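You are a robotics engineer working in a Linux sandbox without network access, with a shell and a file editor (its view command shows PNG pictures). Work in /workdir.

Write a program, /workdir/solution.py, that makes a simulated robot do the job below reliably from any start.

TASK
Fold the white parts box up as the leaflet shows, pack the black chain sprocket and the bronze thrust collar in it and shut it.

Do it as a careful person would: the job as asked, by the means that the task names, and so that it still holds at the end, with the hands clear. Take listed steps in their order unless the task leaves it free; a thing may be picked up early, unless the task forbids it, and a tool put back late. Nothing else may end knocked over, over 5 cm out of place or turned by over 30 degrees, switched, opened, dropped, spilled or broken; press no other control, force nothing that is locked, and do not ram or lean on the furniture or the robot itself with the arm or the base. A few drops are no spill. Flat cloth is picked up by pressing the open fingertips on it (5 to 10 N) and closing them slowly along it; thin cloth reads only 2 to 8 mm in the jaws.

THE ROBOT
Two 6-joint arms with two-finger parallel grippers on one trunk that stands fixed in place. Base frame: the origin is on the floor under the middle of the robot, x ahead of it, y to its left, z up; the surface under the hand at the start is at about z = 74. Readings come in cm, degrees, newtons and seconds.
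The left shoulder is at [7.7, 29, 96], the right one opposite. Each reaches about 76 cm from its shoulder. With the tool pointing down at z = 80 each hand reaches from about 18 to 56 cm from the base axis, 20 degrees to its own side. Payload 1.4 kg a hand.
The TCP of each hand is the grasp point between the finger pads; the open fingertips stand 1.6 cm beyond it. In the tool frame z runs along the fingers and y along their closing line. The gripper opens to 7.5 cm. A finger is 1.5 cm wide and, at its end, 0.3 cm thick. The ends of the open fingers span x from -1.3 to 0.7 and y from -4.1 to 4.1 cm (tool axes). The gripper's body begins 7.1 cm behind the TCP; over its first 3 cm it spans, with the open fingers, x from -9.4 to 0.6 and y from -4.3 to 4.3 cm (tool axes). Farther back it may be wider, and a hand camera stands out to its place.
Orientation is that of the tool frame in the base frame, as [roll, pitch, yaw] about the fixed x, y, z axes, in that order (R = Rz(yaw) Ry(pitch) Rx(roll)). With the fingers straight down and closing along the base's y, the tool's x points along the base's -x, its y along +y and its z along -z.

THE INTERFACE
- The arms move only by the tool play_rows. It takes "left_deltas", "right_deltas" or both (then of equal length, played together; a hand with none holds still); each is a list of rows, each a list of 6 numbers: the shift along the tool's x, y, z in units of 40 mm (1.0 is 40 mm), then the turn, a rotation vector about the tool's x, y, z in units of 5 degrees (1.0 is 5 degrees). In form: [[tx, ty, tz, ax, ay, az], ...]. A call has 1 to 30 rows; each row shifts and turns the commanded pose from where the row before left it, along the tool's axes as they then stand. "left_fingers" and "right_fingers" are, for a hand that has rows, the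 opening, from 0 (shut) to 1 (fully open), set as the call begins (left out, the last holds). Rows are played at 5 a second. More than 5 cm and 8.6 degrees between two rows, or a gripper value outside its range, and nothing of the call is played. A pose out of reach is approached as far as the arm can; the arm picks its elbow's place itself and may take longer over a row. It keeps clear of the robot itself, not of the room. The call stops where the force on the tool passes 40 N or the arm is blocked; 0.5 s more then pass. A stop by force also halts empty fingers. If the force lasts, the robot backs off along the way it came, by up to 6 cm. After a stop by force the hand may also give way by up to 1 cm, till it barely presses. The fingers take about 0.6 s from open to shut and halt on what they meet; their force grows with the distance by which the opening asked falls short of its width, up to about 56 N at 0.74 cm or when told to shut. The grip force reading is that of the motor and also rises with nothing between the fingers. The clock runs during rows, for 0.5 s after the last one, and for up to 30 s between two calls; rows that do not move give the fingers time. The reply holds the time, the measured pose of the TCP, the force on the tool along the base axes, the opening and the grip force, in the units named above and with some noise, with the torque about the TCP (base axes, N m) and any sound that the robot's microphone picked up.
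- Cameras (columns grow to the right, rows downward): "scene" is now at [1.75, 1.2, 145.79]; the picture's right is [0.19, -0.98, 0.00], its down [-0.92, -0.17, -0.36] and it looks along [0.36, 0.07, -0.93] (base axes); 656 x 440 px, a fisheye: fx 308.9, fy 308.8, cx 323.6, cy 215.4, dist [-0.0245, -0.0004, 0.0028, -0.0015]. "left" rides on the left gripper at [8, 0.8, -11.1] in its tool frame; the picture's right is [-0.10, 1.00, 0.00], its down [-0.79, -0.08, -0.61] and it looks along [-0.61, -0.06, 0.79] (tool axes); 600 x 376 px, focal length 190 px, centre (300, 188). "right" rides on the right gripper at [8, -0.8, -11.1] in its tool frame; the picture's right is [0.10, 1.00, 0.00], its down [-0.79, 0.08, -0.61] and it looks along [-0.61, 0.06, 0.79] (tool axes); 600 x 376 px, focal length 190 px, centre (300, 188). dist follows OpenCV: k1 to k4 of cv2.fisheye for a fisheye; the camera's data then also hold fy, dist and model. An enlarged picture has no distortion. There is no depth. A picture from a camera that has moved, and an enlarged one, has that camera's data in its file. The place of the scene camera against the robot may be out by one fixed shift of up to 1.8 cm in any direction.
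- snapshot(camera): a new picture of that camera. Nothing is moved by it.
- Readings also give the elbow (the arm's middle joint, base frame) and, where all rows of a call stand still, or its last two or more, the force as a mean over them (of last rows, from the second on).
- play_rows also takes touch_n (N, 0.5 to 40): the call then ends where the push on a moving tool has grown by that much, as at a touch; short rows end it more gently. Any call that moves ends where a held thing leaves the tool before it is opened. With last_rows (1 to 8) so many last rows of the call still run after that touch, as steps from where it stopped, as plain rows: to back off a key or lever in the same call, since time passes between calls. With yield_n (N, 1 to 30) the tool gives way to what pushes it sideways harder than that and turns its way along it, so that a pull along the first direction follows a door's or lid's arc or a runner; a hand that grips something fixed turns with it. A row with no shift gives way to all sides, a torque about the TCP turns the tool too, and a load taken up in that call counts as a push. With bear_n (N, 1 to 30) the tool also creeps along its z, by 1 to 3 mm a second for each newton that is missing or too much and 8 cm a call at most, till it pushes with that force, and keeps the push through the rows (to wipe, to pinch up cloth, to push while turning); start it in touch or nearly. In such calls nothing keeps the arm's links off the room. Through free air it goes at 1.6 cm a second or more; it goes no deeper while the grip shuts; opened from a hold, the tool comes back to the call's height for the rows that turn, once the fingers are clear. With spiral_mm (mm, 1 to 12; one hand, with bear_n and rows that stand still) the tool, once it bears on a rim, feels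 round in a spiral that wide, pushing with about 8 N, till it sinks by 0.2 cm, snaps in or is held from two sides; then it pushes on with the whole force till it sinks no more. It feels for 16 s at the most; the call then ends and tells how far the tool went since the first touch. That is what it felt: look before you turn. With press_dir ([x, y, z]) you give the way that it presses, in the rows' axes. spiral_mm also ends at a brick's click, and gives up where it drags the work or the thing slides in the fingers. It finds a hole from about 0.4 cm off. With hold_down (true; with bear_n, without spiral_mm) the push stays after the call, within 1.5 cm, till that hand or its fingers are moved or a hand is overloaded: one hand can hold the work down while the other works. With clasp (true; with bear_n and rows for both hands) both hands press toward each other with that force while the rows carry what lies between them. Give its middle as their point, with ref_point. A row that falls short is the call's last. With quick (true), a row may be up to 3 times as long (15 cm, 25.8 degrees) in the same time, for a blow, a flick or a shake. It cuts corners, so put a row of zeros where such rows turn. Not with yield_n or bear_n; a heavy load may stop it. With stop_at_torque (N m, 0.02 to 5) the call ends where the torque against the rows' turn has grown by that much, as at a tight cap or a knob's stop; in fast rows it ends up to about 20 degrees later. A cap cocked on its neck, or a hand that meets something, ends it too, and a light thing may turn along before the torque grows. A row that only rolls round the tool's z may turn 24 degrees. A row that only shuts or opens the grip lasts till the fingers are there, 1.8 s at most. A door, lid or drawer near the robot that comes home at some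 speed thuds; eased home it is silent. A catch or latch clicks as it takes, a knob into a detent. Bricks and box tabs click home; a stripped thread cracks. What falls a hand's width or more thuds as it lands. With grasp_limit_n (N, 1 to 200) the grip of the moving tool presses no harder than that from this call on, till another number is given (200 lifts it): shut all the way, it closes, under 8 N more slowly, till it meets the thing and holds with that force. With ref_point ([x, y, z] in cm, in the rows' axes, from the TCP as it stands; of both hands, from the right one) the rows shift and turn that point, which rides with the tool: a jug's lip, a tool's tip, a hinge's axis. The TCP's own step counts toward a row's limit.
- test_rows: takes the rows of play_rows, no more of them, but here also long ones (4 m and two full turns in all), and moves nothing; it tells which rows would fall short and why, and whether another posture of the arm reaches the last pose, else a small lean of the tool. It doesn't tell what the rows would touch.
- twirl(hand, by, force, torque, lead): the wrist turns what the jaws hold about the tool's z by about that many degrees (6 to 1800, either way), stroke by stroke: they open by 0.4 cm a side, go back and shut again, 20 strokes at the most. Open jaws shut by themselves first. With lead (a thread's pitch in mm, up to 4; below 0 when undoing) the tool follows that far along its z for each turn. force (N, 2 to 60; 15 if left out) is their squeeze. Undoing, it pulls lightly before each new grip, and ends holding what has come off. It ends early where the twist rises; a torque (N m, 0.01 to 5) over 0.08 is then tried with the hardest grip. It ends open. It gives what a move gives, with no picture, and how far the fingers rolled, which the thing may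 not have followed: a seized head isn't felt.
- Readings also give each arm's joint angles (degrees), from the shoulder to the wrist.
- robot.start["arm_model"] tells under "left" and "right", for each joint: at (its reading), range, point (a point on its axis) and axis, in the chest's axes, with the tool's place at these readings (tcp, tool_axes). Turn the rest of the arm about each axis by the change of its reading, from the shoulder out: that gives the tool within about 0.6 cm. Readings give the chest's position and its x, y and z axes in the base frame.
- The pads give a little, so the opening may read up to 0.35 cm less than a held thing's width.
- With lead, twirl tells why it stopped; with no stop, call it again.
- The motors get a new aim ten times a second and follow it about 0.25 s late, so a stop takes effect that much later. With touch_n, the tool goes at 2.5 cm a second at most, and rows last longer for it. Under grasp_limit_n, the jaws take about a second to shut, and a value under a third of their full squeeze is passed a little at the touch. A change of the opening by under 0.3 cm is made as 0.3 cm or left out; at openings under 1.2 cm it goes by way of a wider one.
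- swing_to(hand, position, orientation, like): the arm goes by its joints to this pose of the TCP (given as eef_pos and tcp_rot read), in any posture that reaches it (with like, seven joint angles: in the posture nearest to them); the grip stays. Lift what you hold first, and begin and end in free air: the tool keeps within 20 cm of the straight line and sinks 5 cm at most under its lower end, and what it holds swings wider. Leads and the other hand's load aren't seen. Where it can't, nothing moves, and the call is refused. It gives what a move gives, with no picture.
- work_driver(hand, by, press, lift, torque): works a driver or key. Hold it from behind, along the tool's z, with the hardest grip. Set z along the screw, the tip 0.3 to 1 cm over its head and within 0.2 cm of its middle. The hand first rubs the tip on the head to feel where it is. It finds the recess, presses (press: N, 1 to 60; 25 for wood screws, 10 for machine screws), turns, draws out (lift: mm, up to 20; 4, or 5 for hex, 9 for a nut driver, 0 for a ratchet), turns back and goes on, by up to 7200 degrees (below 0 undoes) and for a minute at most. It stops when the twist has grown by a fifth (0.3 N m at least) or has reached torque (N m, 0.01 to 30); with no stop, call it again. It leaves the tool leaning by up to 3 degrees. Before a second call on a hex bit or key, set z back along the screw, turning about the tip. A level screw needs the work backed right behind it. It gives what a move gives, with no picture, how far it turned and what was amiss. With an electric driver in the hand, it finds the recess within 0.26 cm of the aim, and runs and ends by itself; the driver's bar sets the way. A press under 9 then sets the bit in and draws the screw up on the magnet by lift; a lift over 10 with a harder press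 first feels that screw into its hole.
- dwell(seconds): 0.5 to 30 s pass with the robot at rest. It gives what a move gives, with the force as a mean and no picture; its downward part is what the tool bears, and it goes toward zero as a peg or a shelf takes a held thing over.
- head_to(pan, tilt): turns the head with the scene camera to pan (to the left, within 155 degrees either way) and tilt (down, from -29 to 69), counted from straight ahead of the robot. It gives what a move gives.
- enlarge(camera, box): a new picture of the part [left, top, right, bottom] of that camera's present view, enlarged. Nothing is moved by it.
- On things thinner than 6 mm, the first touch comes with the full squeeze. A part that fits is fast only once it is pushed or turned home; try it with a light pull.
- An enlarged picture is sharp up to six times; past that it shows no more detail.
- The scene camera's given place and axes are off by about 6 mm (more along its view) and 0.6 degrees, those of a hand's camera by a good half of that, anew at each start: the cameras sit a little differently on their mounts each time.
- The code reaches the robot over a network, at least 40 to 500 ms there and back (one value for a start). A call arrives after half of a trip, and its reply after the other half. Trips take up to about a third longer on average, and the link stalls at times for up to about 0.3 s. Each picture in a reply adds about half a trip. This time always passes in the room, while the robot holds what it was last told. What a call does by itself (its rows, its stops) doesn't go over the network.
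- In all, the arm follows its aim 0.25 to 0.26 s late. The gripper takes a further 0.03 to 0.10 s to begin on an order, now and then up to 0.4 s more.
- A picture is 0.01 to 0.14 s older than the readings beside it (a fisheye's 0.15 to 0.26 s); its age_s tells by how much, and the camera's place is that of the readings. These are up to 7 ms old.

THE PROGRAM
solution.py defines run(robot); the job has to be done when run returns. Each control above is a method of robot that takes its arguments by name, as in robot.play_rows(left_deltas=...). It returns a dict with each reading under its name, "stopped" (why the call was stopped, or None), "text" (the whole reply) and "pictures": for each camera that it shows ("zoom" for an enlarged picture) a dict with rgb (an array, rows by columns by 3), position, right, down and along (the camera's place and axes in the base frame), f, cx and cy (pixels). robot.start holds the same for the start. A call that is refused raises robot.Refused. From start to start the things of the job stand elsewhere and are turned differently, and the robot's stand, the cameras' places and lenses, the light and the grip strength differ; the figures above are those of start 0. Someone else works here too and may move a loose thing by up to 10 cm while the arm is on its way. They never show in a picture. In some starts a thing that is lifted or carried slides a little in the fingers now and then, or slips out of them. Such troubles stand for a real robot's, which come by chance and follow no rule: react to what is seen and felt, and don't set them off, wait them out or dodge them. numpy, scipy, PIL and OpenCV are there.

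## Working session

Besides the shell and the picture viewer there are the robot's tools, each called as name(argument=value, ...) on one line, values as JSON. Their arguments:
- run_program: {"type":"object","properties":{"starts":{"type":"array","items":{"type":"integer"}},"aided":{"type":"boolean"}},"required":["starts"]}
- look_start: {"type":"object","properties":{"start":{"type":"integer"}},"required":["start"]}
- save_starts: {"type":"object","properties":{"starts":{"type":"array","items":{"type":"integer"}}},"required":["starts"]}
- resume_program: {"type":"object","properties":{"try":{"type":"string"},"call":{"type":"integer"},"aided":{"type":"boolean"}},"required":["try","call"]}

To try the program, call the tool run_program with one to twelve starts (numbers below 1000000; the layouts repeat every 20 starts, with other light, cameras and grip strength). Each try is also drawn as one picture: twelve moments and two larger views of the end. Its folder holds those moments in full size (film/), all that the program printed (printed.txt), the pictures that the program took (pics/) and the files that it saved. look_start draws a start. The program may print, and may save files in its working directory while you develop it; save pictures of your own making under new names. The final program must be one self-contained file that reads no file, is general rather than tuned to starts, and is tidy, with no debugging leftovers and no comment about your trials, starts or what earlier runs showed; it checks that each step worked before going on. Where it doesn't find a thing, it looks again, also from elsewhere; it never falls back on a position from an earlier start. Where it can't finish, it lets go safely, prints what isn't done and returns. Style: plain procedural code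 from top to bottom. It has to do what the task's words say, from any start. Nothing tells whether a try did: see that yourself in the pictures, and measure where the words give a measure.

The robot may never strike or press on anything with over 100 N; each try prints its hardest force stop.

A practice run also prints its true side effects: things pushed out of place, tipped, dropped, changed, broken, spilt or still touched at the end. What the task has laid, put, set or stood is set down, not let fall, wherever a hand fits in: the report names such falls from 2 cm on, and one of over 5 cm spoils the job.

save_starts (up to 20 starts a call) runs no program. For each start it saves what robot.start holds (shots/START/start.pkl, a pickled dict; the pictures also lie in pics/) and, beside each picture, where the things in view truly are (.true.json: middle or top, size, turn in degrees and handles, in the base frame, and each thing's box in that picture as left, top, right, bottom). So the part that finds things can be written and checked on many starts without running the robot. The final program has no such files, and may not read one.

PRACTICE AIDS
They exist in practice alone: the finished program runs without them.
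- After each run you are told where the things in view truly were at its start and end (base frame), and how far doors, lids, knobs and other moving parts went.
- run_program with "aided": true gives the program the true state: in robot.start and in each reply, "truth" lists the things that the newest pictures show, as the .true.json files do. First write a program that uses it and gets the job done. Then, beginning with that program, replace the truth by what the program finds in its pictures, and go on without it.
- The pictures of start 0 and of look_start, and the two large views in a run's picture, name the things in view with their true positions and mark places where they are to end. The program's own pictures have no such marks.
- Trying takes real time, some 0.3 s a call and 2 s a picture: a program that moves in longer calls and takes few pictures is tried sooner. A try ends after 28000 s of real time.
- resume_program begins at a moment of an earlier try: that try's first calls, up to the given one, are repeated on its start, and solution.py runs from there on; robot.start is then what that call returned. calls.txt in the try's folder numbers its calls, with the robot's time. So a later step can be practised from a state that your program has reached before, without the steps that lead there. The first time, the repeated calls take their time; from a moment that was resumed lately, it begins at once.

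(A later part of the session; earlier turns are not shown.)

```bash
cd /workdir && cat src/d_vision.py src/e_plan.py
```

```text
# ---------------------------------------------------------------- seeing the box

APEX = np.array([0.6, 0.15, 1.6])  # the corner of a fingertip that the hand's camera sees
SLOP = np.radians([0.1, 0.1, 0.1, 0.25, 0.25, 0.25])  # the joints' play from one picture to the next


def make_view(name, picture):
    """A picture, its camera's data and the state of the arms as it was taken."""
    red, green, blue = np.moveaxis(picture["rgb"].astype(np.float32), 2, 0)
    return SimpleNamespace(
        name=name, rgb=picture["rgb"], dist=picture.get("dist"),
        white=cv2.GaussianBlur(np.maximum(np.minimum(green, blue) - 0.5 * red, 0), (0, 0), 0.6),
        f=np.array([picture["f"], picture.get("fy", picture["f"])]),
        centre=np.array([picture["cx"], picture["cy"]]) - 0.5,
        p=np.array(picture["position"], float),
        R=Rotation.from_matrix(np.array([picture[k] for k in ("right", "down", "along")]).T).as_matrix(),
        arms={arm.hand: (arm.q, arm.sent - arm.q, arm.opening) for arm in S.arms.values()})


def link_angles(arm, q, pull, x):
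    """Where the links truly are when the motors read q and are pulled that far further."""
    return q + x[MOUNT[arm.hand]][:6] + sag(arm, q) - BACKLASH * np.clip(pull, -0.03, 0.03)


def turning(axes, pivots):
    """Twists (turn, then shift of the origin) of rotations about these lines."""
    return np.c_[axes, np.cross(pivots, axes)]


def shifting(axes):
    return np.c_[0 * axes, axes]


def camera_pose(view, x):
    """The camera's true place and axes, and how each entry of the estimate would move it."""
    twists, mount = np.zeros((len(x), 6)), x[MOUNT[view.name]][-6:]
    if view.name == "scene":
        eye, axes, frame = view.p + mount[:3], matrix(mount[3:]) @ view.R, np.eye(3)
        twists[PLAY] = np.r_[shifting(frame) * 5, turning(frame, eye) * 0.05]
    else:
        arm, (q, pull, _) = S.arms[view.name], view.arms[view.name]
        _, _, p, R = forward(arm, q)
        points, joint_axes, tcp, frame = forward(arm, link_angles(arm, q, pull, x) + x[PLAY])
        eye = tcp + frame @ ((view.p - p) @ R + mount[:3])
        axes = frame @ matrix(mount[3:]) @ R.T @ view.R
        twists[PLAY] = twists[MOUNT[view.name]][:6] = turning(joint_axes, points)
    twists[MOUNT[view.name]][-6:] = np.r_[shifting(frame.T), turning(frame.T, eye)]
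    return eye, axes, twists


def project(view, eye, axes, points):
    x, y, z = np.moveaxis((points - eye) @ axes, -1, 0)
    if view.dist is None:
        scale = 1 / np.maximum(z, 0.1)
    else:
        r = np.maximum(np.hypot(x, y), 1e-9)
        t = np.arctan2(r, z)
        scale = t * np.polyval([*view.dist[::-1], 1], t * t) / r
    return np.stack([x * scale, y * scale], -1) * view.f + view.centre


def sample(image, pixels):
    return map_coordinates(image, [pixels[..., 1], pixels[..., 0]], order=1, mode="nearest")


def in_plain_view(view, x, eye, points, pixels):
    """Which points lie in the picture and are hidden by neither arm."""
    height, width = view.white.shape
    free = np.all((pixels > 4) & (pixels < [width - 5, height - 5]), -1) & ~behind_fingers(view, pixels)
    rays = (points - eye) / norm(points - eye)[..., None]
    for hand, (q, pull, opening) in view.arms.items():
        if hand != view.name:
            centres, radii = balls(S.arms[hand], link_angles(S.arms[hand], q, pull, x), opening)
            along = np.clip(rays @ (centres - eye).T, 0, norm(points - eye)[..., None])
            free &= np.all(norm(centres - eye) ** 2 - along ** 2 > (radii + 0.8) ** 2, -1)
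    return free


def behind_fingers(view, pixels):
    """Which pixels of a hand's camera its own gripper may fill."""
    rows, across = pixels[..., 1], abs(pixels[..., 0] - 300)
    if view.name == "scene":
        return np.zeros(rows.shape, bool)
    half_width = np.interp(rows, [150, 200, 240, 275, 376], [12, 38, 70, 125, 135])
    opening = view.arms[view.name][2]
    between = (rows < 238) & (across < 6.3 * opening - 8)
    return (rows > 150) & (across < half_width + 9 * opening) & ~between


def panels_on_rays(frames, eye, points, margin):
    """Whether another panel lies before, or behind, each rim point as seen from the eye."""
    before, behind = np.zeros((2, len(points)), bool)
    for k, (R, t) in enumerate(zip(*frames[:2])):
        start, rays = (eye - t) @ R, (points - eye) @ R
        reach = -start[2] / np.where(abs(rays[:, 2]) < 1e-6, 1e-6, rays[:, 2])
        outline = np.array(PANELS[NAMES[k]][3])
        sides = np.roll(outline, -1, axis=0) - outline
        outward = sides[:, ::-1] * [1, -1] / norm(sides)[:, None]
        beyond = (start + rays * reach[:, None])[:, :2] @ outward.T - (outline * outward).sum(1)
        hit = (beyond.max(1) < margin) & (EDGE_PANEL != k) & (reach > 0)
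        before |= hit & (reach < 1)
        behind |= hit & (reach >= 1)
    return before, behind


def edges_in_view(view, x, doubtful=()):
    """The rims that should show as steps from white to dark, but for those that doubtful creases move."""
    frames, (eye, axes, twists) = panel_frames(x), camera_pose(view, x)
    R = frames[0][EDGE_PANEL]
    points = np.einsum("nij,nj->ni", R, EDGE) + frames[1][EDGE_PANEL]
    outward, to_eye = np.einsum("nij,nj->ni", R, EDGE_OUT), (eye - points) / norm(eye - points)[:, None]
    face = R[:, :, 2] * np.sign(np.where(EDGE_FOLDED, (to_eye * R[:, :, 2]).sum(1), EDGE[:, 2]))[:, None]
    face_on, cut_on = (to_eye * face).sum(1), (to_eye * outward).sum(1)
    darkward = outward * face_on[:, None] - face * cut_on[:, None]
    rounded = points + 1.1 * HALF_CARD * darkward * (EDGE_FOLDED / norm(darkward))[:, None]
    pixels = project(view, eye, axes, points)
    slopes = np.stack([project(view, eye, axes, points + 0.01 * e) - pixels for e in np.eye(3)], -1) * 100
    along = np.einsum("nij,nj->ni", slopes, np.cross(face, outward))
    across = along[:, ::-1] * [1, -1] / (norm(along)[:, None] + 1e-9)
    across *= np.sign(np.einsum("ni,nij,nj->n", across, slopes, darkward))[:, None]
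    gradient = np.einsum("ni,nij->nj", across, slopes)
    cut_width = -2 * HALF_CARD * (gradient * face).sum(1)
    beside = 2.5 * gradient / (norm(gradient)[:, None] ** 2 + 1e-9)
    hidden = panels_on_rays(frames, eye, rounded, 0.15)[0]
    covered, backed = panels_on_rays(frames, eye, rounded + beside, 0.15)
    white = (face_on > 0.15) | panels_on_rays(frames, eye, points - beside, -0.15)[1]
    on_table = eye[0] + to_eye[:, 0] * (eye[2] - TABLE) / -np.maximum(to_eye[:, 2], 0.01) > S.table_edge + 2
    clear = ~hidden & ~covered & ~MOVES[:, [NAMES.index(name) for name in doubtful]].any(1)[EDGE_PANEL]
    lit = ~EDGE_FOLDED | (face[:, 2] > 0.5) | (points[:, 2] > TABLE + 5.4)
    outline = clear & (face_on > 0.15) & ~backed & on_table & lit
    seen = (outline | clear & white & (cut_width > 1.5) & ~EDGE_FOLDED) & ((points - eye) @ axes[:, 2] > 2)
    seen &= in_plain_view(view, x, eye, points, pixels)
    box = np.zeros_like(twists)
    box[:2], box[2:17] = shifting(np.eye(3)[:2]), turning(*frames[2:])
    wrench = np.c_[np.cross(points, gradient), gradient]
    jacobian = wrench @ (box - twists).T
    jacobian[:, CREASES] *= MOVES[EDGE_PANEL, 1:]
    glare = to_eye[:, 2] < 0.55  # the table behind these may shine as brightly as the card
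    return SimpleNamespace(seen=seen, glare=glare, outline=outline, points=points, outward=outward,
                           pixels=pixels, across=across, jacobian=jacobian)


def find_steps(view, pixels, across, reach):
    """The offset and height of the best step from white to dark within reach of each pixel."""
    half = max(2, int(reach / 2))
    offsets = np.arange(-2 * reach - half, 2 * reach + half + 1) * 0.5
    line, along = pixels[:, None] + across[:, None] * offsets[:, None], across[:, None, ::-1] * [1, -1]
    profiles = np.mean([sample(view.white, line + k * along) for k in (-2, 0, 2)], 0)
    kernel = np.r_[np.ones(half), 0, -np.ones(half)] / half
    steps = np.lib.stride_tricks.sliding_window_view(profiles, len(kernel), axis=1) @ kernel
    offsets = offsets[half:-half]
    best = np.clip((steps * (1 - 0.3 * (offsets / reach) ** 2)).argmax(1), 1, len(offsets) - 2)
    low, peak, high = (steps[np.arange(len(best)), best + k] for k in (-1, 0, 1))
    return offsets[best] + np.clip(0.25 * (low - high) / np.minimum(low - 2 * peak + high, -1e-6), -0.5, 0.5), peak


def fit(view, x, prior, covariance, reaches, doubtful=()):
    """Moves the estimate x until the edges lie on the picture's. Also tells which of them do."""
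    trust = np.linalg.inv(covariance)
    for reach in reaches:
        edges = edges_in_view(view, x, doubtful)
        offset, height = find_steps(view, edges.pixels, edges.across, reach)
        found = edges.seen & (height > max(8, 0.3 * np.percentile(np.r_[0, height[edges.seen]], 80)))
        J, change = edges.jacobian, np.zeros(len(x))
        for scale in np.maximum(0.5, reach * 0.5 * 0.7 ** np.arange(5)):
            weight = 0.15 * found / (1 + ((offset - J @ change) / scale) ** 2) ** 2 / scale ** 2
            information = (J.T * weight) @ J + trust
            change = np.linalg.solve(information, (J.T * weight) @ offset + trust @ (prior - x))
        x = x + change
    return x, np.linalg.inv(information), found | edges.seen & ~edges.glare, found & (abs(offset - J @ change) < 1)


def start_estimate(x, y, yaw):
    hand = np.r_[np.radians([2, 2, 2, 2.5, 2.5, 2.5]), 0.35, 0.3, 0.4, np.radians([0.4] * 3)]
    S.x = np.r_[x, y, yaw, np.zeros(50)]
    S.cov = np.diag(np.r_[2, 2, 0.05, [0.002] * 14, hand, hand, [1.2] * 3, [0.012] * 3, [1] * 6] ** 2)


def loosen(slots, spread):
    """Makes the estimate that much less sure of these entries."""
    S.cov[slots, slots] += np.diag(np.broadcast_to(np.square(spread), np.shape(S.x[slots])))


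def fingertip_pixel(view, expected):
    """The apex of the dark finger that points up the picture near this pixel, or None."""
    corner = np.round(expected).astype(int) - 16
    patch = view.rgb[corner[1]:corner[1] + 36, corner[0]:corner[0] + 33, 0].astype(np.float32)
    patch = cv2.GaussianBlur(cv2.resize(patch, None, fx=4, fy=4, interpolation=cv2.INTER_CUBIC), (0, 0), 2)
    finger, ground = np.percentile(patch[-8:], 10), np.median(patch)
    labels = cv2.connectedComponents((patch < (finger + ground) / 2).astype(np.uint8))[1]
    rows, columns = np.nonzero(labels == labels[-1, patch[-1].argmin()])
    if ground < 1.6 * finger or rows.min() < 4 or np.sum(rows == rows.min() + 12) > 28:
        return None
    return corner + (np.array([columns[rows < rows.min() + 5].mean(), rows.min() - 0.5]) - 1.5) / 4


def fit_fingertips(view):
    """Places a hand's camera against its own fingertips."""
    arm, slots = S.arms[view.name], np.r_[MOUNT[view.name]][6:]
    _, _, p, R = forward(arm, link_angles(arm, *view.arms[arm.hand][:2], S.x) + S.x[PLAY])
    for side in (-1, 1):
        tip = p + R @ (APEX * [1, side, 1] + [0, side * arm.opening / 2, 0])
        expected, *moved = [project(view, *camera_pose(view, x)[:2], tip)
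                            for x in [S.x, *(S.x + 1e-4 * np.eye(len(S.x))[slots])]]
        found = fingertip_pixel(view, expected)
        if found is not None:
            J = np.zeros((2, len(S.x)))
            J[:, slots] = (moved - expected).T / 1e-4
            gain = S.cov @ J.T @ np.linalg.inv(J @ S.cov @ J.T + 1.1 ** 2 * np.eye(2))
            S.x, S.cov = S.x + gain @ (found - expected), S.cov - gain @ J @ S.cov


def search_pose(view, x, shift, turn, step, doubtful=()):
    """Tries the box in all places this near to x; gives the one where its outline shows best."""
    edges, (eye, axes, _) = edges_in_view(view, x, doubtful), camera_pose(view, x)
    chosen = np.nonzero(edges.outline & ((EDGE_PANEL > 0) | (step < 0.6)))[0][::2]
    rim = edges.points[chosen] - [*x[:2], 0]
    outward = edges.outward[chosen] * np.where(EDGE_PANEL[chosen] > 0, 0.8 * step, 0.24)[:, None]
    rows, columns = np.indices(view.white.shape)
    light = np.pad(np.log(view.white + 5), 1, constant_values=np.nan)
    light[1:-1, 1:-1][behind_fingers(view, np.stack([columns, rows], -1))] = np.nan
    steps = np.arange(-(shift // step), shift // step + 1) * step
    places = np.stack(np.meshgrid(steps, steps, [0]), -1).reshape(-1, 1, 3)
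    best, pose = -np.inf, x[POSE]
    for yaw in np.arange(-(turn // (3 * step)), turn // (3 * step) + 1) * 3 * step:
        sides = []
        for side in (-1.3, 1):
            points = (rim + side * outward) @ spin(2, np.radians(yaw)).T + places + [*x[:2], 0]
            pixels = np.clip(project(view, eye, axes, points) + 1.5, 0, np.array(light.shape[::-1]) - 1).astype(int)
            sides.append(light[pixels[..., 1], pixels[..., 0]])
        score = np.nansum(np.clip(sides[0] - sides[1], -0.2, 0.4) - 0.1, 1) - 0.05 * norm(places[:, 0])
        if score.max() - 0.01 * abs(yaw) > best:
            best, pose = score.max() - 0.01 * abs(yaw), x[POSE] + places[score.argmax(), 0] + [0, 0, np.radians(yaw)]
    return np.r_[pose, x[3:]]


def search_angles(view, x, ranges):
    """Tries these creases at all angles in their ranges; gives the estimate where the edges show best."""
    grid = list(product(*[np.linspace(low, high, int((high - low) / 3) + 1) for low, high in ranges.values()]))
    trials, heights = np.tile(x, (len(grid), 1)), []
    trials[:, [SLOT[name] for name in ranges]] = np.radians(grid)
    for trial in trials:
        edges = edges_in_view(view, trial)
        offset, height = find_steps(view, edges.pixels[edges.seen], edges.across[edges.seen], 3)
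        heights.append(height * np.exp(-(offset / 2.5) ** 2))
    full = 0.7 * np.percentile(np.concatenate(heights + [[15]]), 90)
    scores = [np.sum(np.clip(height / full, 0, 1) - 0.4) for height in heights]
    return trials[np.argmax(scores - 1.5 * abs(trials - x).sum(1))]


def forget(slots, spread):
    S.cov[slots] = S.cov[:, slots] = 0
    loosen(slots, spread)


def match(view, creases, cov, roughly):
    """A new estimate that suits the picture, with the share of the edges that it finds."""
    x, prior, cov = S.x.copy(), S.x.copy(), cov.copy()
    if roughly:
        x = fit(view, search_pose(view, x, 6, 9, 0.75), prior, cov, (16, 12))[0]
    elif cov[0, 0] > 0.5:
        x = search_pose(view, x, min(5, 2 * cov[0, 0] ** 0.5), 100 * cov[2, 2] ** 0.5, 0.5, creases)
    x = fit(view, x, prior, cov, (9, 5, 3), creases)[0]
    for wall in dict.fromkeys(lineage(name)[-2] for name in creases):
        x = search_angles(view, x, {name: creases[name] for name in creases if wall in lineage(name)})
    for slot in map(SLOT.get, creases):
        prior[slot] = x[slot]
        cov[slot] = cov[:, slot] = 0
        cov[slot, slot] = 0.01
    x, cov, seen, good = fit(view, x, prior, cov, (4, 3, 2))
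    return SimpleNamespace(x=x, cov=cov, good=good, share=good.sum() / max(seen.sum(), 50))


def see(view, creases, roughly=False):
    """Updates the estimate from a picture; creases gives ranges for those whose angles are in doubt."""
    S.x[PLAY] = 0
    forget(PLAY, SLOP)
    loosen(CREASES, 0.02 * (S.x[CREASES] > 0.1))
    best = match(view, creases, S.cov, roughly)
    if best.share < 0.8:
        loosen(PLAY, 5 * SLOP)
        unmoved = S.cov.copy()
        loosen(POSE, [1.5, 1.5, 0.07])
        for cov, enough in ((S.cov, 0.8), (unmoved, 0.6)):
            if best.share < enough:
                best = max(best, match(view, creases, cov, roughly), key=lambda found: found.share)
    lid = np.degrees(best.x[SLOT["back"]] + best.x[SLOT["lid"]])
    if best.share < (np.interp(lid, [120, 175], [0.55, 0.3]) if angle("front") > 45 else 0.68):  # folded, it shows less
        return False
    S.x, S.cov, S.good, S.share = best.x, best.cov, best.good, best.share
    return True


# ---------------------------------------------------------------- placing the box within the arms' reach

def room_gap(points):
    """Distance from the robot's own base plate, from the leaflet and from the higher bench at the table's end."""
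    x, y, z = np.moveaxis(points, -1, 0)
    plate = np.stack([x - 17.8, z - 86.5], -1)
    plate = norm(np.maximum(plate, 0)) + np.minimum(plate.max(-1), 0)
    along, behind, up = np.moveaxis((points - S.leaflet.foot) @ S.leaflet.axes, -1, 0)
    leaflet = np.max([-behind, abs(along) - S.leaflet.half_width, up - 32], 0) - 0.7
    return np.min([plate, leaflet, np.max([S.table_edge + 26 - x, y - S.table_end - 3, z - 100], 0)], 0)


def parts_gap(points):
    """Distance from the parts that lie on the table."""
    gaps = [norm(points - [*place, TABLE]) - 2.8 for place in S.parts]
    return np.min(gaps + [np.full(points.shape[:-1], 99)], 0)


def blank_rims(boxes):
    """Points along the blank's edges with the box in each of these places."""
    turns, shifts = panel_frames(np.r_[0, 0, 0, S.x[3:]])[:2]
    rim = (np.einsum("nij,nj->ni", turns[EDGE_PANEL], EDGE) + shifts[EDGE_PANEL])[::8]
    return (spin(2, boxes[:, None, 2]) @ rim[..., None])[..., 0] + np.c_[boxes[:, :2], 0 * boxes[:, 0]][:, None]


def margins(way, boxes):
    """How easily (1 is enough) the arms take a way's poses with the box in each of these places."""
    turn, shift = spin(2, boxes[:, None, 2]), np.c_[boxes[:, :2], np.full(len(boxes), TABLE)][:, None]
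    aims = []
    for arm, poses, _ in way.poses:
        points, R = map(np.array, zip(*poses))
        aims.append(aims_for(arm, (turn @ points[..., None])[..., 0] + shift, turn @ R))
    margin = np.min([slack(arm, q).min(1) / 4 for (arm, _, _), q in zip(way.poses, aims)], 0)
    for group in np.array_split(np.nonzero(margin > 0)[0], len(boxes) // 100 + 1):
        if not len(group):
            continue
        bodies = [balls(arm, q[group], opening) for (arm, _, opening), q in zip(way.poses, aims)]
        gaps = [(np.minimum(room_gap(centres), parts_gap(centres)) - radii).min((1, 2)) for centres, radii in bodies]
        if len(bodies) == 2:
            (a, radii), (b, _) = bodies
            gaps.append((norm(a[:, :, :, None] - b[:, :, None]) - radii[:, None] - radii).min((1, 2, 3)) - 4.5)
        margin[group] = np.minimum(margin[group], np.min(gaps, 0))
    return margin


def blank_margins(boxes):
    """How well (1 is enough) the blank lies on the table and clear of other things in these places."""
    points = blank_rims(boxes)
    height = points[..., 2] - TABLE
    under_plate = np.where(height < 4, 5, 1) * (points[..., 0] < 25)
    gaps = np.minimum(room_gap(points + under_plate[..., None] * [1, 0, 0]), parts_gap(points) - 1.2 - 0.9 * height)
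    spine = spin(2, boxes[:, None, 2])[..., :2, :2] @ np.array(mirrored([(6, -14), (6, 24)]))[..., None]
    on_table = spine[..., 0] + boxes[:, None, :2] - [S.table_edge, S.table_end]
    return np.minimum(gaps.min(1), on_table.min((1, 2)))


SLIP = 0.2  # how much farther pressing fingertips go than the blank under them


def walls_up():
    return [s for s in (-1, 1) if angle(("side", s)) > 66]


def ways_to_shift():
    """Holds for moving the box: on a side wall or, while there is none, on its floor."""
    holds = [(np.array([s * 8, 0, 3.2]), pointing(heading)) for s in walls_up() for heading in (90, 270)]
    holds = holds or [(np.array([0, 0, 0.3]), pointing(heading)) for heading in (0, 90, 180, 270)]
    return [SimpleNamespace(arm=arm, hold=(point, R), ready=(np.r_[point[:2], 9], R),
                            poses=[(arm, [(point, R), (np.r_[point[:2], 9], R)], 6)])
            for arm in S.arms.values() for point, R in holds]


def drag(way, goal):
    """Slides the flat blank there under the open fingertips."""
    shift, press = np.r_[goal[:2] - S.x[:2], 0], 9
    touch_down(way.arm, way.hold, press)
    way.arm.force = 0.6 * press * shift / max(norm(shift), 3) - [0, 0, press]
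    S.x[POSE] += (1 + SLIP) * shift
    move(way.arm, [way.hold])
    move(way.arm, [way.hold], force=[0, 0, -press], rows=2)
    move(way.arm, [(way.hold[0] + [0, 0, 0.3], way.hold[1])], force=[0, 0, 0], rows=2)
    S.x[POSE] -= SLIP * shift
    forget(POSE, [2.2, 2.2, 0.1])


def carry(way, goal):
    """Slides and turns the box there by a side wall."""
    if angle("front") < 45:
        S.doubt = {**S.doubt, ("side", int(np.sign(way.hold[0][0]))): (30, 96)}
    move(way.arm, [way.hold])
    move(way.arm, [way.hold], opening=0, rows=4, grasp_limit_n=45)
    if way.arm.opening > 1:
        raise Failed("the side wall isn't in the fingers")
    S.x[POSE] = goal
    move(way.arm, [way.hold], turn_speed=20)
    move(way.arm, [way.hold], opening=4, rows=2)
    forget(POSE, [1.2, 1.2, 0.07])


def station(ways):
    """The best of these ways to do a step, after moving the box to where there is a good one."""
    for least in (1, 0.7, 0.5, 0.4, 0.3, 0.2):
        here = S.x[None, POSE]
        ease = [margins(way, here)[0] for way in ways]
        if min(max(ease), blank_margins(here)[0] + 1.5) > least or angle("back") > 40:
            return ways[np.argmax(ease)]
        yaws = S.x[2] + np.radians(np.arange(-48, 49, 8) if walls_up() else 0)
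        boxes = np.stack(np.meshgrid(np.arange(26, 47, 1.5), np.arange(-12, 36, 3.0), yaws), -1).reshape(-1, 3)
        boxes = boxes[blank_margins(boxes) > 1.5 * least - 0.8]
        boxes = boxes[blank_margins((boxes + here) / 2) > min(0, 1.5 * least - 0.8, *blank_margins(here))]
        holds = ways_to_shift()
        ends = boxes + (0 if walls_up() else SLIP) * (boxes - here)
        reach = np.array([np.minimum(margins(hold, ends), margins(hold, here)) for hold in holds])
        suited = (reach.max(0) > 0.7) & (np.max([margins(way, boxes) for way in ways], 0) > least)
        if not suited.any():
            continue
        score = 100 * suited - 0.025 * norm(boxes[:, :2] - here[:, :2]) - abs(boxes[:, 2] - here[:, 2])
        for step, weight in zip([ways] + S.next_steps, (1, 0.5, 0.5, 0.5, 0.5)):
            ease = np.max([margins(way, boxes[suited]) for way in step], 0)
            score[suited] += weight * np.clip(ease, 0, 2.5)
            suited[suited] = ease > 1.5
        hold = holds[reach[:, score.argmax()].argmax()]
        travel(hold.arm, *hold.ready, OPEN)
        look(hold.arm)
        (carry if walls_up() else drag)(hold, boxes[score.argmax()])
        move(hold.arm, [hold.ready])
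        look(hold.arm)
    raise Failed("the box can't be brought within reach")


def arrive(ways):
    """The way to do a step, with its hand over its place and the box seen from there."""
    for least in (0.45, 0.25, 0):
        last = S.way if S.doubt and any(way is S.way for way in ways) else None
        S.way = way = last or station(ways)
        travel(way.arm, *way.ready, OPEN)
        look(way.arm)
        if margins(way, S.x[None, POSE])[0] > least or angle("back") > 40:
            return way
    raise Failed("the box doesn't stay within reach")
```

```bash
cd /workdir && cat src/f_look.py src/g_fold.py src/k_pack.py
```

```text
# ---------------------------------------------------------------- looking about

HEAD_POSES = ((10, 62), (-10, 55), (30, 68))  # pan and tilt


def picture(camera):
    return make_view(camera, S.robot.snapshot(camera=camera)["pictures"][camera])


def overview(pan, tilt):
    """A picture of the table from the head, with both arms out of the way."""
    for arm in S.arms.values():
        park(arm)
    read(S.robot.head_to(pan=pan, tilt=tilt))
    return picture("scene")


def from_above(view, xs, ys, height=0):
    """The picture's colours on a level grid over the table, the grid, and where it is in view."""
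    points = np.stack(np.meshgrid(xs, ys, TABLE + height, indexing="ij"), -1)[:, :, 0]
    eye, axes, _ = camera_pose(view, S.x)
    pixels = project(view, eye, axes, points)
    colours = cv2.remap(view.rgb, pixels.astype(np.float32), None, cv2.INTER_LINEAR) + 5.0
    return colours, points[..., :2], in_plain_view(view, S.x, eye, points, pixels)


def largest(mask):
    mask = cv2.morphologyEx(mask.astype(np.uint8), cv2.MORPH_OPEN, np.ones((3, 3)))
    _, labels, stats, _ = cv2.connectedComponentsWithStats(mask, connectivity=4)
    if len(stats) < 2:
        raise Failed("the table and the leaflet aren't seen")
    return labels == 1 + stats[1:, cv2.CC_STAT_AREA].argmax()


def survey(view):
    """Finds the table's near and right edges and the leaflet's foot, by their tints beside the blank's."""
    colours, grid, _ = from_above(view, np.arange(8, 85, 0.5), np.arange(-55, 65, 0.5))
    warmth = colours[..., 0] / colours[..., 2]
    warmth /= np.median(warmth[norm(grid - S.x[:2]) < 7])
    wood = largest(warmth > 1.3)
    S.table_edge = np.percentile(grid[wood.argmax(0), 0, 0][wood.sum(0) > 40], 30)
    S.table_end = np.median(grid[0, wood.argmax(1), 1][wood.sum(1) > 40])
    hull = cv2.convexHull(grid[largest((warmth < 0.87) & (grid[..., 0] > S.table_edge + 10))].astype(np.float32))
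    corners = cv2.approxPolyDP(hull, 1.2, True)[:, 0]
    sides = np.roll(corners, -1, axis=0) - corners
    k = np.argmin(sides[:, 1] + corners[:, 0] + sides[:, 0] / 2)
    S.leaflet = SimpleNamespace(foot=np.r_[corners[k] + sides[k] / 2, TABLE], half_width=norm(sides[k]) / 2 + 2,
                                axes=spin(2, np.arctan2(sides[k, 1], sides[k, 0])) @ spin(0, np.radians(-20)))


def find_discs(view, xs, ys, least=0.29):
    """The places of round, dark or yellow things of the parts' size on the table, the plainest first."""
    colours, grid, free = from_above(view, xs, ys, 0.5)
    light = np.log(np.dstack([colours, (colours[..., 2] / colours[..., 0]) ** 1.6]))
    across, along = np.meshgrid(*[np.arange(-4.5, 4.6, xs[1] - xs[0])] * 2)
    radius, sector = np.hypot(across, along), np.arctan2(across, along) // (np.pi / 4) % 8

    def mean(image, zone):
        return cv2.filter2D(image, -1, zone / zone.sum(), borderType=cv2.BORDER_REPLICATE)

    inside = [mean(light, (abs(radius - 1.9) < 0.6) & (sector == k)) for k in range(8)]
    around = [mean(light, (abs(radius - 3.4) < 0.6) & (sector == k)) for k in range(8)]
    contrast = np.sort(np.minimum(np.subtract(around, inside), 1), 0)
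    score = (contrast[:2].mean(0) + contrast.mean(0)).max(-1) / 2 * (mean(free * 1.0, radius < 3.2) > 0.9)
    places = []
    while score.max() > least and len(places) < 3:
        best = grid.reshape(-1, 2)[score.argmax()]
        weight = np.maximum(score - 0.8 * score.max(), 0) * (norm(grid - best) < 2)
        places.append((grid * weight[..., None]).sum((0, 1)) / weight.sum())
        score[norm(grid - best) < 5] = 0
    return places


def find_box(shift, turn):
    """Finds the box from the head, up to so many cm and degrees from where it is thought to be."""
    for pan, tilt in HEAD_POSES:
        view, before = overview(pan, tilt), S.x.copy()
        S.x = search_pose(view, S.x, shift, turn, 1.4, S.doubt)
        forget(POSE, [2, 2, 0.08])
        if see(view, S.doubt):
            S.doubt, S.way = {name: (angle(name) - 15, angle(name) + 15) for name in S.doubt}, None
            return view
        S.x = before
    raise Failed("the box isn't found")


def along_plate(y):
    """A picture from the right hand of the strip of the table that the robot's base plate hides from the head."""
    arm = S.arms["right"]
    glide(arm, aims_for(arm, np.array([28, y, TABLE + 12]), pointing(180, 15, 0)), opening=OPEN)
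    view = picture(arm.hand)
    park(arm)
    return view


def find_parts(count):
    """Finds up to so many parts on the table, and lists the darker one first."""
    viewpoints = [(overview, pose, 0, 60) for pose in HEAD_POSES] + [(along_plate, [y], -6, 15) for y in (-22, -2)]
    S.parts, shades = [], []
    for look_from, pose, near, far in viewpoints:
        if len(S.parts) >= count:
            break
        view = look_from(*pose)
        xs, ys = S.table_edge + np.arange(near, far, 0.4), np.arange(S.table_end, 55, 0.4)
        for place in find_discs(view, xs[xs < 75], ys):
            apart = norm(place - S.x[:2]) > 9 and all(norm(place - known) > 5 for known in S.parts)
            if apart and room_gap(np.r_[place, TABLE]) > -1.5 and len(S.parts) < count:
                S.parts.append(place)
                shades.append(from_above(view, *(place[:, None] + np.arange(-2, 2.1)))[0][..., 0].mean())
    S.parts = [S.parts[k] for k in np.argsort(shades)]


def look(arm):
    """Finds the box and the angles of the creases in doubt with this hand's camera, if need be from higher up."""
    aim, seen = arm.aim, see(picture(arm.hand), S.doubt)
    if not seen:
        rise(arm, pose_at(arm, aim)[0][2] - TABLE + 6)
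        seen = see(picture(arm.hand), S.doubt)
        glide(arm, aim)
    if not seen:
        raise Failed("the box isn't seen")
    S.doubt = {}


def calibrate(arm):
    """Learns how a hand and its camera are off their readings, by looking at the blank in several ways."""
    side, found = -arm.sign, 0
    middle = np.array([31, side * np.clip(side * S.x[1], -2, 28), TABLE + 10])
    for shift, turn, lean, towards in (([0, 3, 3], 0, 0, 0), ([3, 6, 0], -70, 15, 180), ([-1, 0, 0], 15, 20, 90),
                                       ([-2, 5, -2], -80, 15, 0)):
        glide(arm, aims_for(arm, middle + np.multiply(shift, [1, side, 1]),
                            pointing(180 + side * turn, lean, side * towards)), opening=OPEN)
        view = picture(arm.hand)
        fit_fingertips(view)
        found += see(view, {}, roughly=found < 2)
    park(arm)
    if found < 2:
        raise Failed(f"the {arm.hand} hand's camera doesn't make out the blank")


def get_ready(robot):
    """Parks the arms and finds the things on the table."""
    S.robot, S.arms = robot, {hand: make_arm(robot.start, hand) for hand in HANDS}
    S.safe_height, S.next_steps, S.parts, S.doubt, S.way, S.heard = 8, [], [], {}, None, ""
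    S.table_edge, S.table_end, S.leaflet = 10, -100, SimpleNamespace(foot=0, axes=np.eye(3), half_width=0)
    read(robot.start)
    start_estimate(38, 15, 0)
    for arm in S.arms.values():
        swing(arm, parked(arm, 0))
    survey(find_box(22, 180))
    find_parts(2)
    if len(S.parts) < 2:
        raise Failed("a part isn't found")


# ---------------------------------------------------------------- folding flaps that lie on the table

KEPT = 0.59  # the share of a bend that a crease keeps when it has been held for some seconds
HOLD_ROWS = 22
MOST_LEAN = 42


def arc(start, end, step=5.5):
    return np.linspace(start, end, int(abs(end - start) / step) + 2)


def expect(name, degrees):
    """Notes about where a crease should now rest, and that the box may have shifted."""
    S.x[SLOT[name]] = np.radians(degrees)
    loosen(POSE, [0.75, 0.75, 0.03])


def leaning(work, lean):
    """The tool with its fingers closing across the crease and its top leaning inwards."""
    return pointing(work.heading, lean, np.degrees(np.arctan2(-work.out[1], -work.out[0])))


def slope(work, degrees):
    return work.out * np.cos(np.radians(degrees)) + [0, 0, np.sin(np.radians(degrees))]


def pinned(work, inside, lean, opening, up=0):
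    """The pose with the inner fingertip on the card, that far inside the crease."""
    point = work.origin - inside * work.out + [0, 0, 2 * HALF_CARD + up]
    return point + slope(work, lean) * opening / 2, leaning(work, lean)


def farness(work):
    """1 for a flap that points away from the arm, -1 for one that points at it."""
    away = work.origin - to_box(work.arm.base, DOWN)[0]
    return work.out @ away / norm(away)


def ways_to_fold(name, low_only=False):
    """Each hand and heading that might work across this flap's crease."""
    _, at, out, outline = PANELS[name]
    ways, out = [], np.array([*out, 0.0])
    for arm in S.arms.values():
        for heading in (90, 270) if out[0] else (0, 180):
            along = [0, 22 * (name[0] == "wing"), 0] + 3.2 * (name == "flap") * pointing(heading)[:, 0]
            work = SimpleNamespace(arm=arm, name=name, heading=heading, out=out, origin=along + [*at, 0],
                                   length=((np.array(outline) - at) @ out[:2]).max())
            poses = [pinned(work, 1, -7, OPEN), pinned(work, 2, -3, OPEN, 10), pinned(work, 1, MOST_LEAN, 6.5)]
            if not low_only:
                poses += [pinned(work, 4.4, 32, 1.5), pinned(work, 1, MOST_LEAN, 1)]
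            work.poses, work.ready = [(arm, poses, 6)], poses[1]
            ways.append(work)
    return ways


def pin(work, inside, lean, force):
    """Sets the open fingers across the flap and presses the inner one on the card."""
    inside -= 0.1 + 0.25 * farness(work)
    move(work.arm, [pinned(work, inside, lean, OPEN, up) for up in (6, 1)], opening=OPEN)
    move(work.arm, [pinned(work, inside, lean, OPEN, -0.3)], speed=2, force=[0, 0, -4], rows=4)
    move(work.arm, [pinned(work, inside, lean, OPEN)], force=[0, 0, -force], rows=6)


def unpin(work, inside, lean):
    move(work.arm, [pinned(work, inside, max(lean - 6, -2), OPEN)], opening=OPEN, force=[0, 0, -4], rows=3)
    move(work.arm, [pinned(work, inside, 15, OPEN, 4)], force=[0, 0, 0])
    expect(work.name, 25)


def pick_up(work, tilt):
    """Spans a flat flap with the fingertips, one in its crease and one at its edge, and tips it up."""
    arm, span, far = work.arm, work.length - 0.6, farness(work)
    lean = np.interp(angle(work.name), [0, 15], [tilt - 4.6 + 0.7 * far, -1])  # load tips the tool towards the robot
    with suppress(Failed):
        pin(work, OPEN - 0.55 - work.length, lean, 23 + 3 * far)
        move(arm, [pinned(work, 0.55 + 0.15 * far, lean, span + 0.52)], rows=5, opening=span)
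        for goal, turn_speed in ((4, 7), (MOST_LEAN, 20)):
            if arm.opening > span + 0.07:
                poses, lean = [pinned(work, 0.5, x, span + 0.42 - x / 60) for x in arc(lean, goal)[1:]], goal
                move(arm, poses, turn_speed=turn_speed, force=[0, 0, goal / 10 - 21 - 3 * far])
        if lean == MOST_LEAN:
            move(arm, poses[-1:], force=[0, 0, -13], rows=HOLD_ROWS)
    unpin(work, 0.8, lean)


def prise(work, most):
    """Pins the blank with one fingertip and levers a low flap up with the other, at most to this angle."""
    arm, lean = work.arm, -1
    inside = 0.6 * (OPEN - work.length * np.cos(np.radians(angle(work.name))))
    pin(work, inside, lean, 22)
    narrowest = np.cos(np.radians([MOST_LEAN, most - MOST_LEAN])) @ [inside, work.length]
    move(arm, [pinned(work, inside, lean, OPEN - 1)], rows=7, opening=narrowest, grasp_limit_n=10)
    press = 22 - np.clip(arm.felt[2] - 22, -3, 5)
    for goal, turn_speed in ((4, 7), (17, 30), (30, 30), (MOST_LEAN, 30)):
        inside = (work.origin - where(arm) + slope(work, lean) * arm.opening / 2) @ work.out
        poses, lean = [pinned(work, inside, x, arm.opening - x / 60) for x in arc(lean, goal)[1:]], goal
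        move(arm, poses, turn_speed=turn_speed, force=[0, 0, goal / 8 - press])
    move(arm, poses[-1:], force=[0, 0, -14], rows=HOLD_ROWS)
    unpin(work, inside, MOST_LEAN)


def press_over(work, top):
    """Pins the blank with one fingertip, closes the other over a standing flap and holds it bent."""
    arm = work.arm
    inside = min(OPEN - 1.2 - work.length * np.cos(np.radians(angle(work.name))), 4.5)
    pin(work, inside, 0, 16)
    for degrees, lean, rows in ((90, 15, 3), (122, 32, 3), (top, 32, 30), (122, 32, 3), (70, 10, 3)):
        a, b = np.radians([degrees, lean])
        gap = inside * np.cos(b) + work.length * np.cos(a - b)
        if degrees > 90 + lean:
            gap = (inside * np.sin(a) + HALF_CARD * (1 + np.cos(a))) / np.sin(a - b)
        move(arm, [pinned(work, inside, lean, gap)], opening=gap - 0.2, rows=rows, grasp_limit_n=30)
    move(arm, [pinned(work, inside, 10, gap, 0.5), pinned(work, inside, 0, gap, 6)], force=[0, 0, 0])
    expect(work.name, KEPT * top)


def fold_flap(ways, least, most=172):
    """Raises a flap off the table and overbends it, at most so far, until it stays at no less than this angle."""
    name, top = ways[0].name, None
    for tilt in (1.2, 3, 0, 4.5) * 4:
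        work = arrive(ways)
        start = angle(name)
        if start > least:
            return
        S.doubt = {name: (0, 120)}
        if start < 13:
            pick_up(work, tilt)
        elif start < 56:
            prise(work, min(most, 122))
        else:
            top = min(top + (least + 5 - start) / KEPT if top else (least + 5) / KEPT, most)
            press_over(work, top)
    raise Failed(f"the {name} won't stay up")


# ---------------------------------------------------------------- handling the parts

HUB_GRIP = 0.5  # the fingertips' height for taking a part by its hub, just over its flange
LEANS = list(product(sorted(range(-35, 56, 5), key=abs), (0, 20, -20, 45, -45, 70, -70)))  # how far and which way


def over_part(place, height, R):
    """Where the fingertips are at this height on their way to a part; leaning, they have to reach past its axis."""
    return np.r_[place + R[:2, 2] / R[2, 2] * (height - 1.95), TABLE + height]


def tools_at(arm, place):
    """The tool in each of its leans at a part's place, and how far it stays from the room (-9 where out of reach)."""
    back = np.degrees(np.arctan2(*(arm.base[:2] - place)[::-1]))
    turns = np.array([pointing(back + turn, lean, back + turn) for lean, turn in LEANS])
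    q = aims_for(arm, np.array([[over_part(place, height, R) for R in turns] for height in (0.8, 8)]), turns)
    centres, radii = balls(arm, q, OPEN)
    return turns, np.where(slack(arm, q).min(0) > 6, (room_gap(centres) - radii)[..., 2:].min((0, 2)), -9)


def grips(arm, place, goals=None):
    """The first goal that a part can be carried to, and the least leaning tool for taking it and setting it there."""
    starts, gaps = tools_at(arm, place)
    for goal in [place] if goals is None else goals:
        ends, end_gaps = tools_at(arm, goal)
        good = np.minimum(gaps, end_gaps) > np.clip(gaps.max() - 0.3, -0.5, 1.2)
        if good.any():
            return goal, starts[good.argmax()], ends[good.argmax()]
    raise Failed("a part is out of reach")


def steer(arm, point, R, **options):
    """Goes to a pose and makes up for most of what the arm misses it by. Gives the point aimed at."""
    move(arm, [(point, R)], **options)
    miss = where(arm) - point
    if norm(miss) > 0.3:
        point = point - 0.6 * miss
        move(arm, [(point, R)])
    return point


def take(arm, k, goals=None):
    """Looks at a part from near by, takes it by its hub and lifts it a little. Tells where and how to carry it."""
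    start = grips(arm, S.parts[k], goals)[1]
    travel(arm, *to_box(over_part(S.parts[k], 8, start), start), OPEN)
    for height in (5.5, 2.5):
        places = find_discs(picture(arm.hand), *(S.parts[k][:, None] + np.arange(-9, 9, 0.2)))
        places = [place for place in places if norm(place - S.parts[k]) < 4]
        if not places:
            raise Failed("a part isn't where it was")
        S.parts[k] = places[0]
        if height > 5:
            goal, start, end = grips(arm, places[0], goals)
        move(arm, [to_box(over_part(places[0], height, start), start)], speed=6)
    point, turn = to_box(over_part(places[0], 0.95, start), start)
    point = steer(arm, point - [0, 0, 0.5 * norm(turn[:2, 2]) / -turn[2, 2]], turn, speed=4)
    for up in (0, 0.5, 1):
        move(arm, [(point + [0, 0, up], turn)], opening=0, rows=4, grasp_limit_n=15)
        on_hub = arm.opening < 3.5
        move(arm, [(point + [0, 0, up + 0.5 * (not on_hub)], turn)], opening=max(arm.opening + 0.7, 3.6), rows=3)
        if on_hub:
            break
    move(arm, [(point + [0, 0, up - 0.5], turn)], speed=2, force=[0, 0, -3], rows=3)
    for squeeze in (15, 50):
        move(arm, [(point + [0, 0, up - 0.5], turn)], opening=0, rows=3, grasp_limit_n=squeeze)
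    arm.loaded = True
    convey(arm, [(point + [0, 0, 1.2], turn)], speed=4, force=[0, 0, 0])
    return goal, start, end


def convey(arm, poses, **options):
    """Moves the part in the fingers. It may shift in them, but not leave them."""
    for pose in poses:
        try:
            move(arm, [pose], **options)
        except Failed as trouble:
            if "left the tool" not in str(trouble) or arm.opening < 2:
                raise
            move(arm, [pose], **options)
        if arm.opening < 2:
            raise Failed("the part isn't in the fingers")


def set_down(arm, point, R):
    """Lowers the part in the fingers until it bears on what lies at this point, and lets go."""
    convey(arm, [(point + [0, 0, 2.2], R)], speed=6)
    point = steer(arm, point + [0, 0, 1.8], R)
    for _ in range(5):
        if arm.felt[2] > 5:
            break
        point = point - [0, 0, 0.45]
        convey(arm, [(point, R)], speed=1.5, rows=3)
    move(arm, [(point, R)], opening=arm.opening + 1.2, rows=3)
    arm.loaded = False
    move(arm, [(point + 8.5 * R[:, 2] / R[2, 2], R)])


def put_aside():
    """Moves the parts to the right, off the blank's way and within easy reach."""
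    arm, rim = S.arms["right"], blank_rims(S.x[None, POSE])[0, :, :2]
    xs, ys = np.arange(S.table_edge + 6, 52), np.arange(max(S.table_end + 6, -33), -10)
    spots = np.stack(np.meshgrid(xs, ys), -1).reshape(-1, 2)
    spots = spots[(abs(norm(spots - arm.base[:2]) - 34) < 11) & (room_gap(np.insert(spots, 2, TABLE, 1)) > 9)
                  & (norm(spots[:, None] - rim).min(1) > 6)]
    for k in np.argsort([place[1] for place in S.parts]):
        place, free = S.parts[k], spots[norm(spots - S.parts[k - 1]) > 9]
        worth = norm(free - [33, 10]) - 0.15 * norm(free - place)
        upright = grips(arm, place)[1][2, 2] < -0.999
        if len(free) and not (upright and norm(place - [33, 10]) > worth.max() - 3):
            spot, start, end = take(arm, k, free[np.argsort(-worth)[::4]])
            convey(arm, [to_box(np.r_[S.parts[k], TABLE + 2.7], start), to_box(np.r_[spot, TABLE + 2.7], end)], speed=12)
            set_down(arm, *to_box(np.r_[spot, TABLE], end))
            S.parts[k] = spot


def ways_to_pack():
    """The two parts side by side on the floor, set in with the fingers closing across the box."""
    ways = []
    for R in map(pointing, (90, 270)):
        spots = [np.array([u, 0, 2 * HALF_CARD]) + ahead * R[:, 0] for u, ahead in ((-2.9, 0.3), (2.9, 2.4))]
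        poses = [(spot + [0, 0, up], R) for spot in spots for up in (HUB_GRIP, 9)]
        ways.append(SimpleNamespace(arm=S.arms["right"], spots=spots, R=R, ready=(np.array([0, 0, 10]), R),
                                    poses=[(S.arms["right"], poses, 4.5)]))
    return ways


def parts_inside(arm):
    """Where, in the box frame, this hand's camera sees parts on the box's floor."""
    places = find_discs(picture(arm.hand), *(S.x[:2, None] + np.arange(-10, 10, 0.2)), 0.45)
    places = [to_box(np.r_[place, TABLE], DOWN)[0] for place in places]
    return [place for place in places if abs(place).max() < 6]


def pack(ways):
    """Sets the parts into the box, one by one, until both are seen in it."""
    for _ in range(4):
        way = arrive(ways)
        arm, inside = way.arm, parts_inside(way.arm)
        if len(inside) >= 2:
            S.parts = []
            return
        if len(S.parts) != 2 - len(inside):
            find_parts(2 - len(inside))
        if not S.parts:
            raise Failed("a part isn't found")
        spot = max(way.spots, key=lambda spot: sum(norm(spot - place) for place in inside))
        if grips(arm, S.parts[0])[1][2, 2] > -0.96:  # taken with a lean, it would stand on its rim in the box
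            put_aside()
        R = take(arm, 0)[1]
        convey(arm, [to_box(np.r_[S.parts[0], TABLE + 7.8], R), (spot + [0, 0, 7.5], way.R)], speed=14, turn_speed=40)
        set_down(arm, spot, way.R)
        del S.parts[0]
    raise Failed("the parts aren't seen in the box")
```

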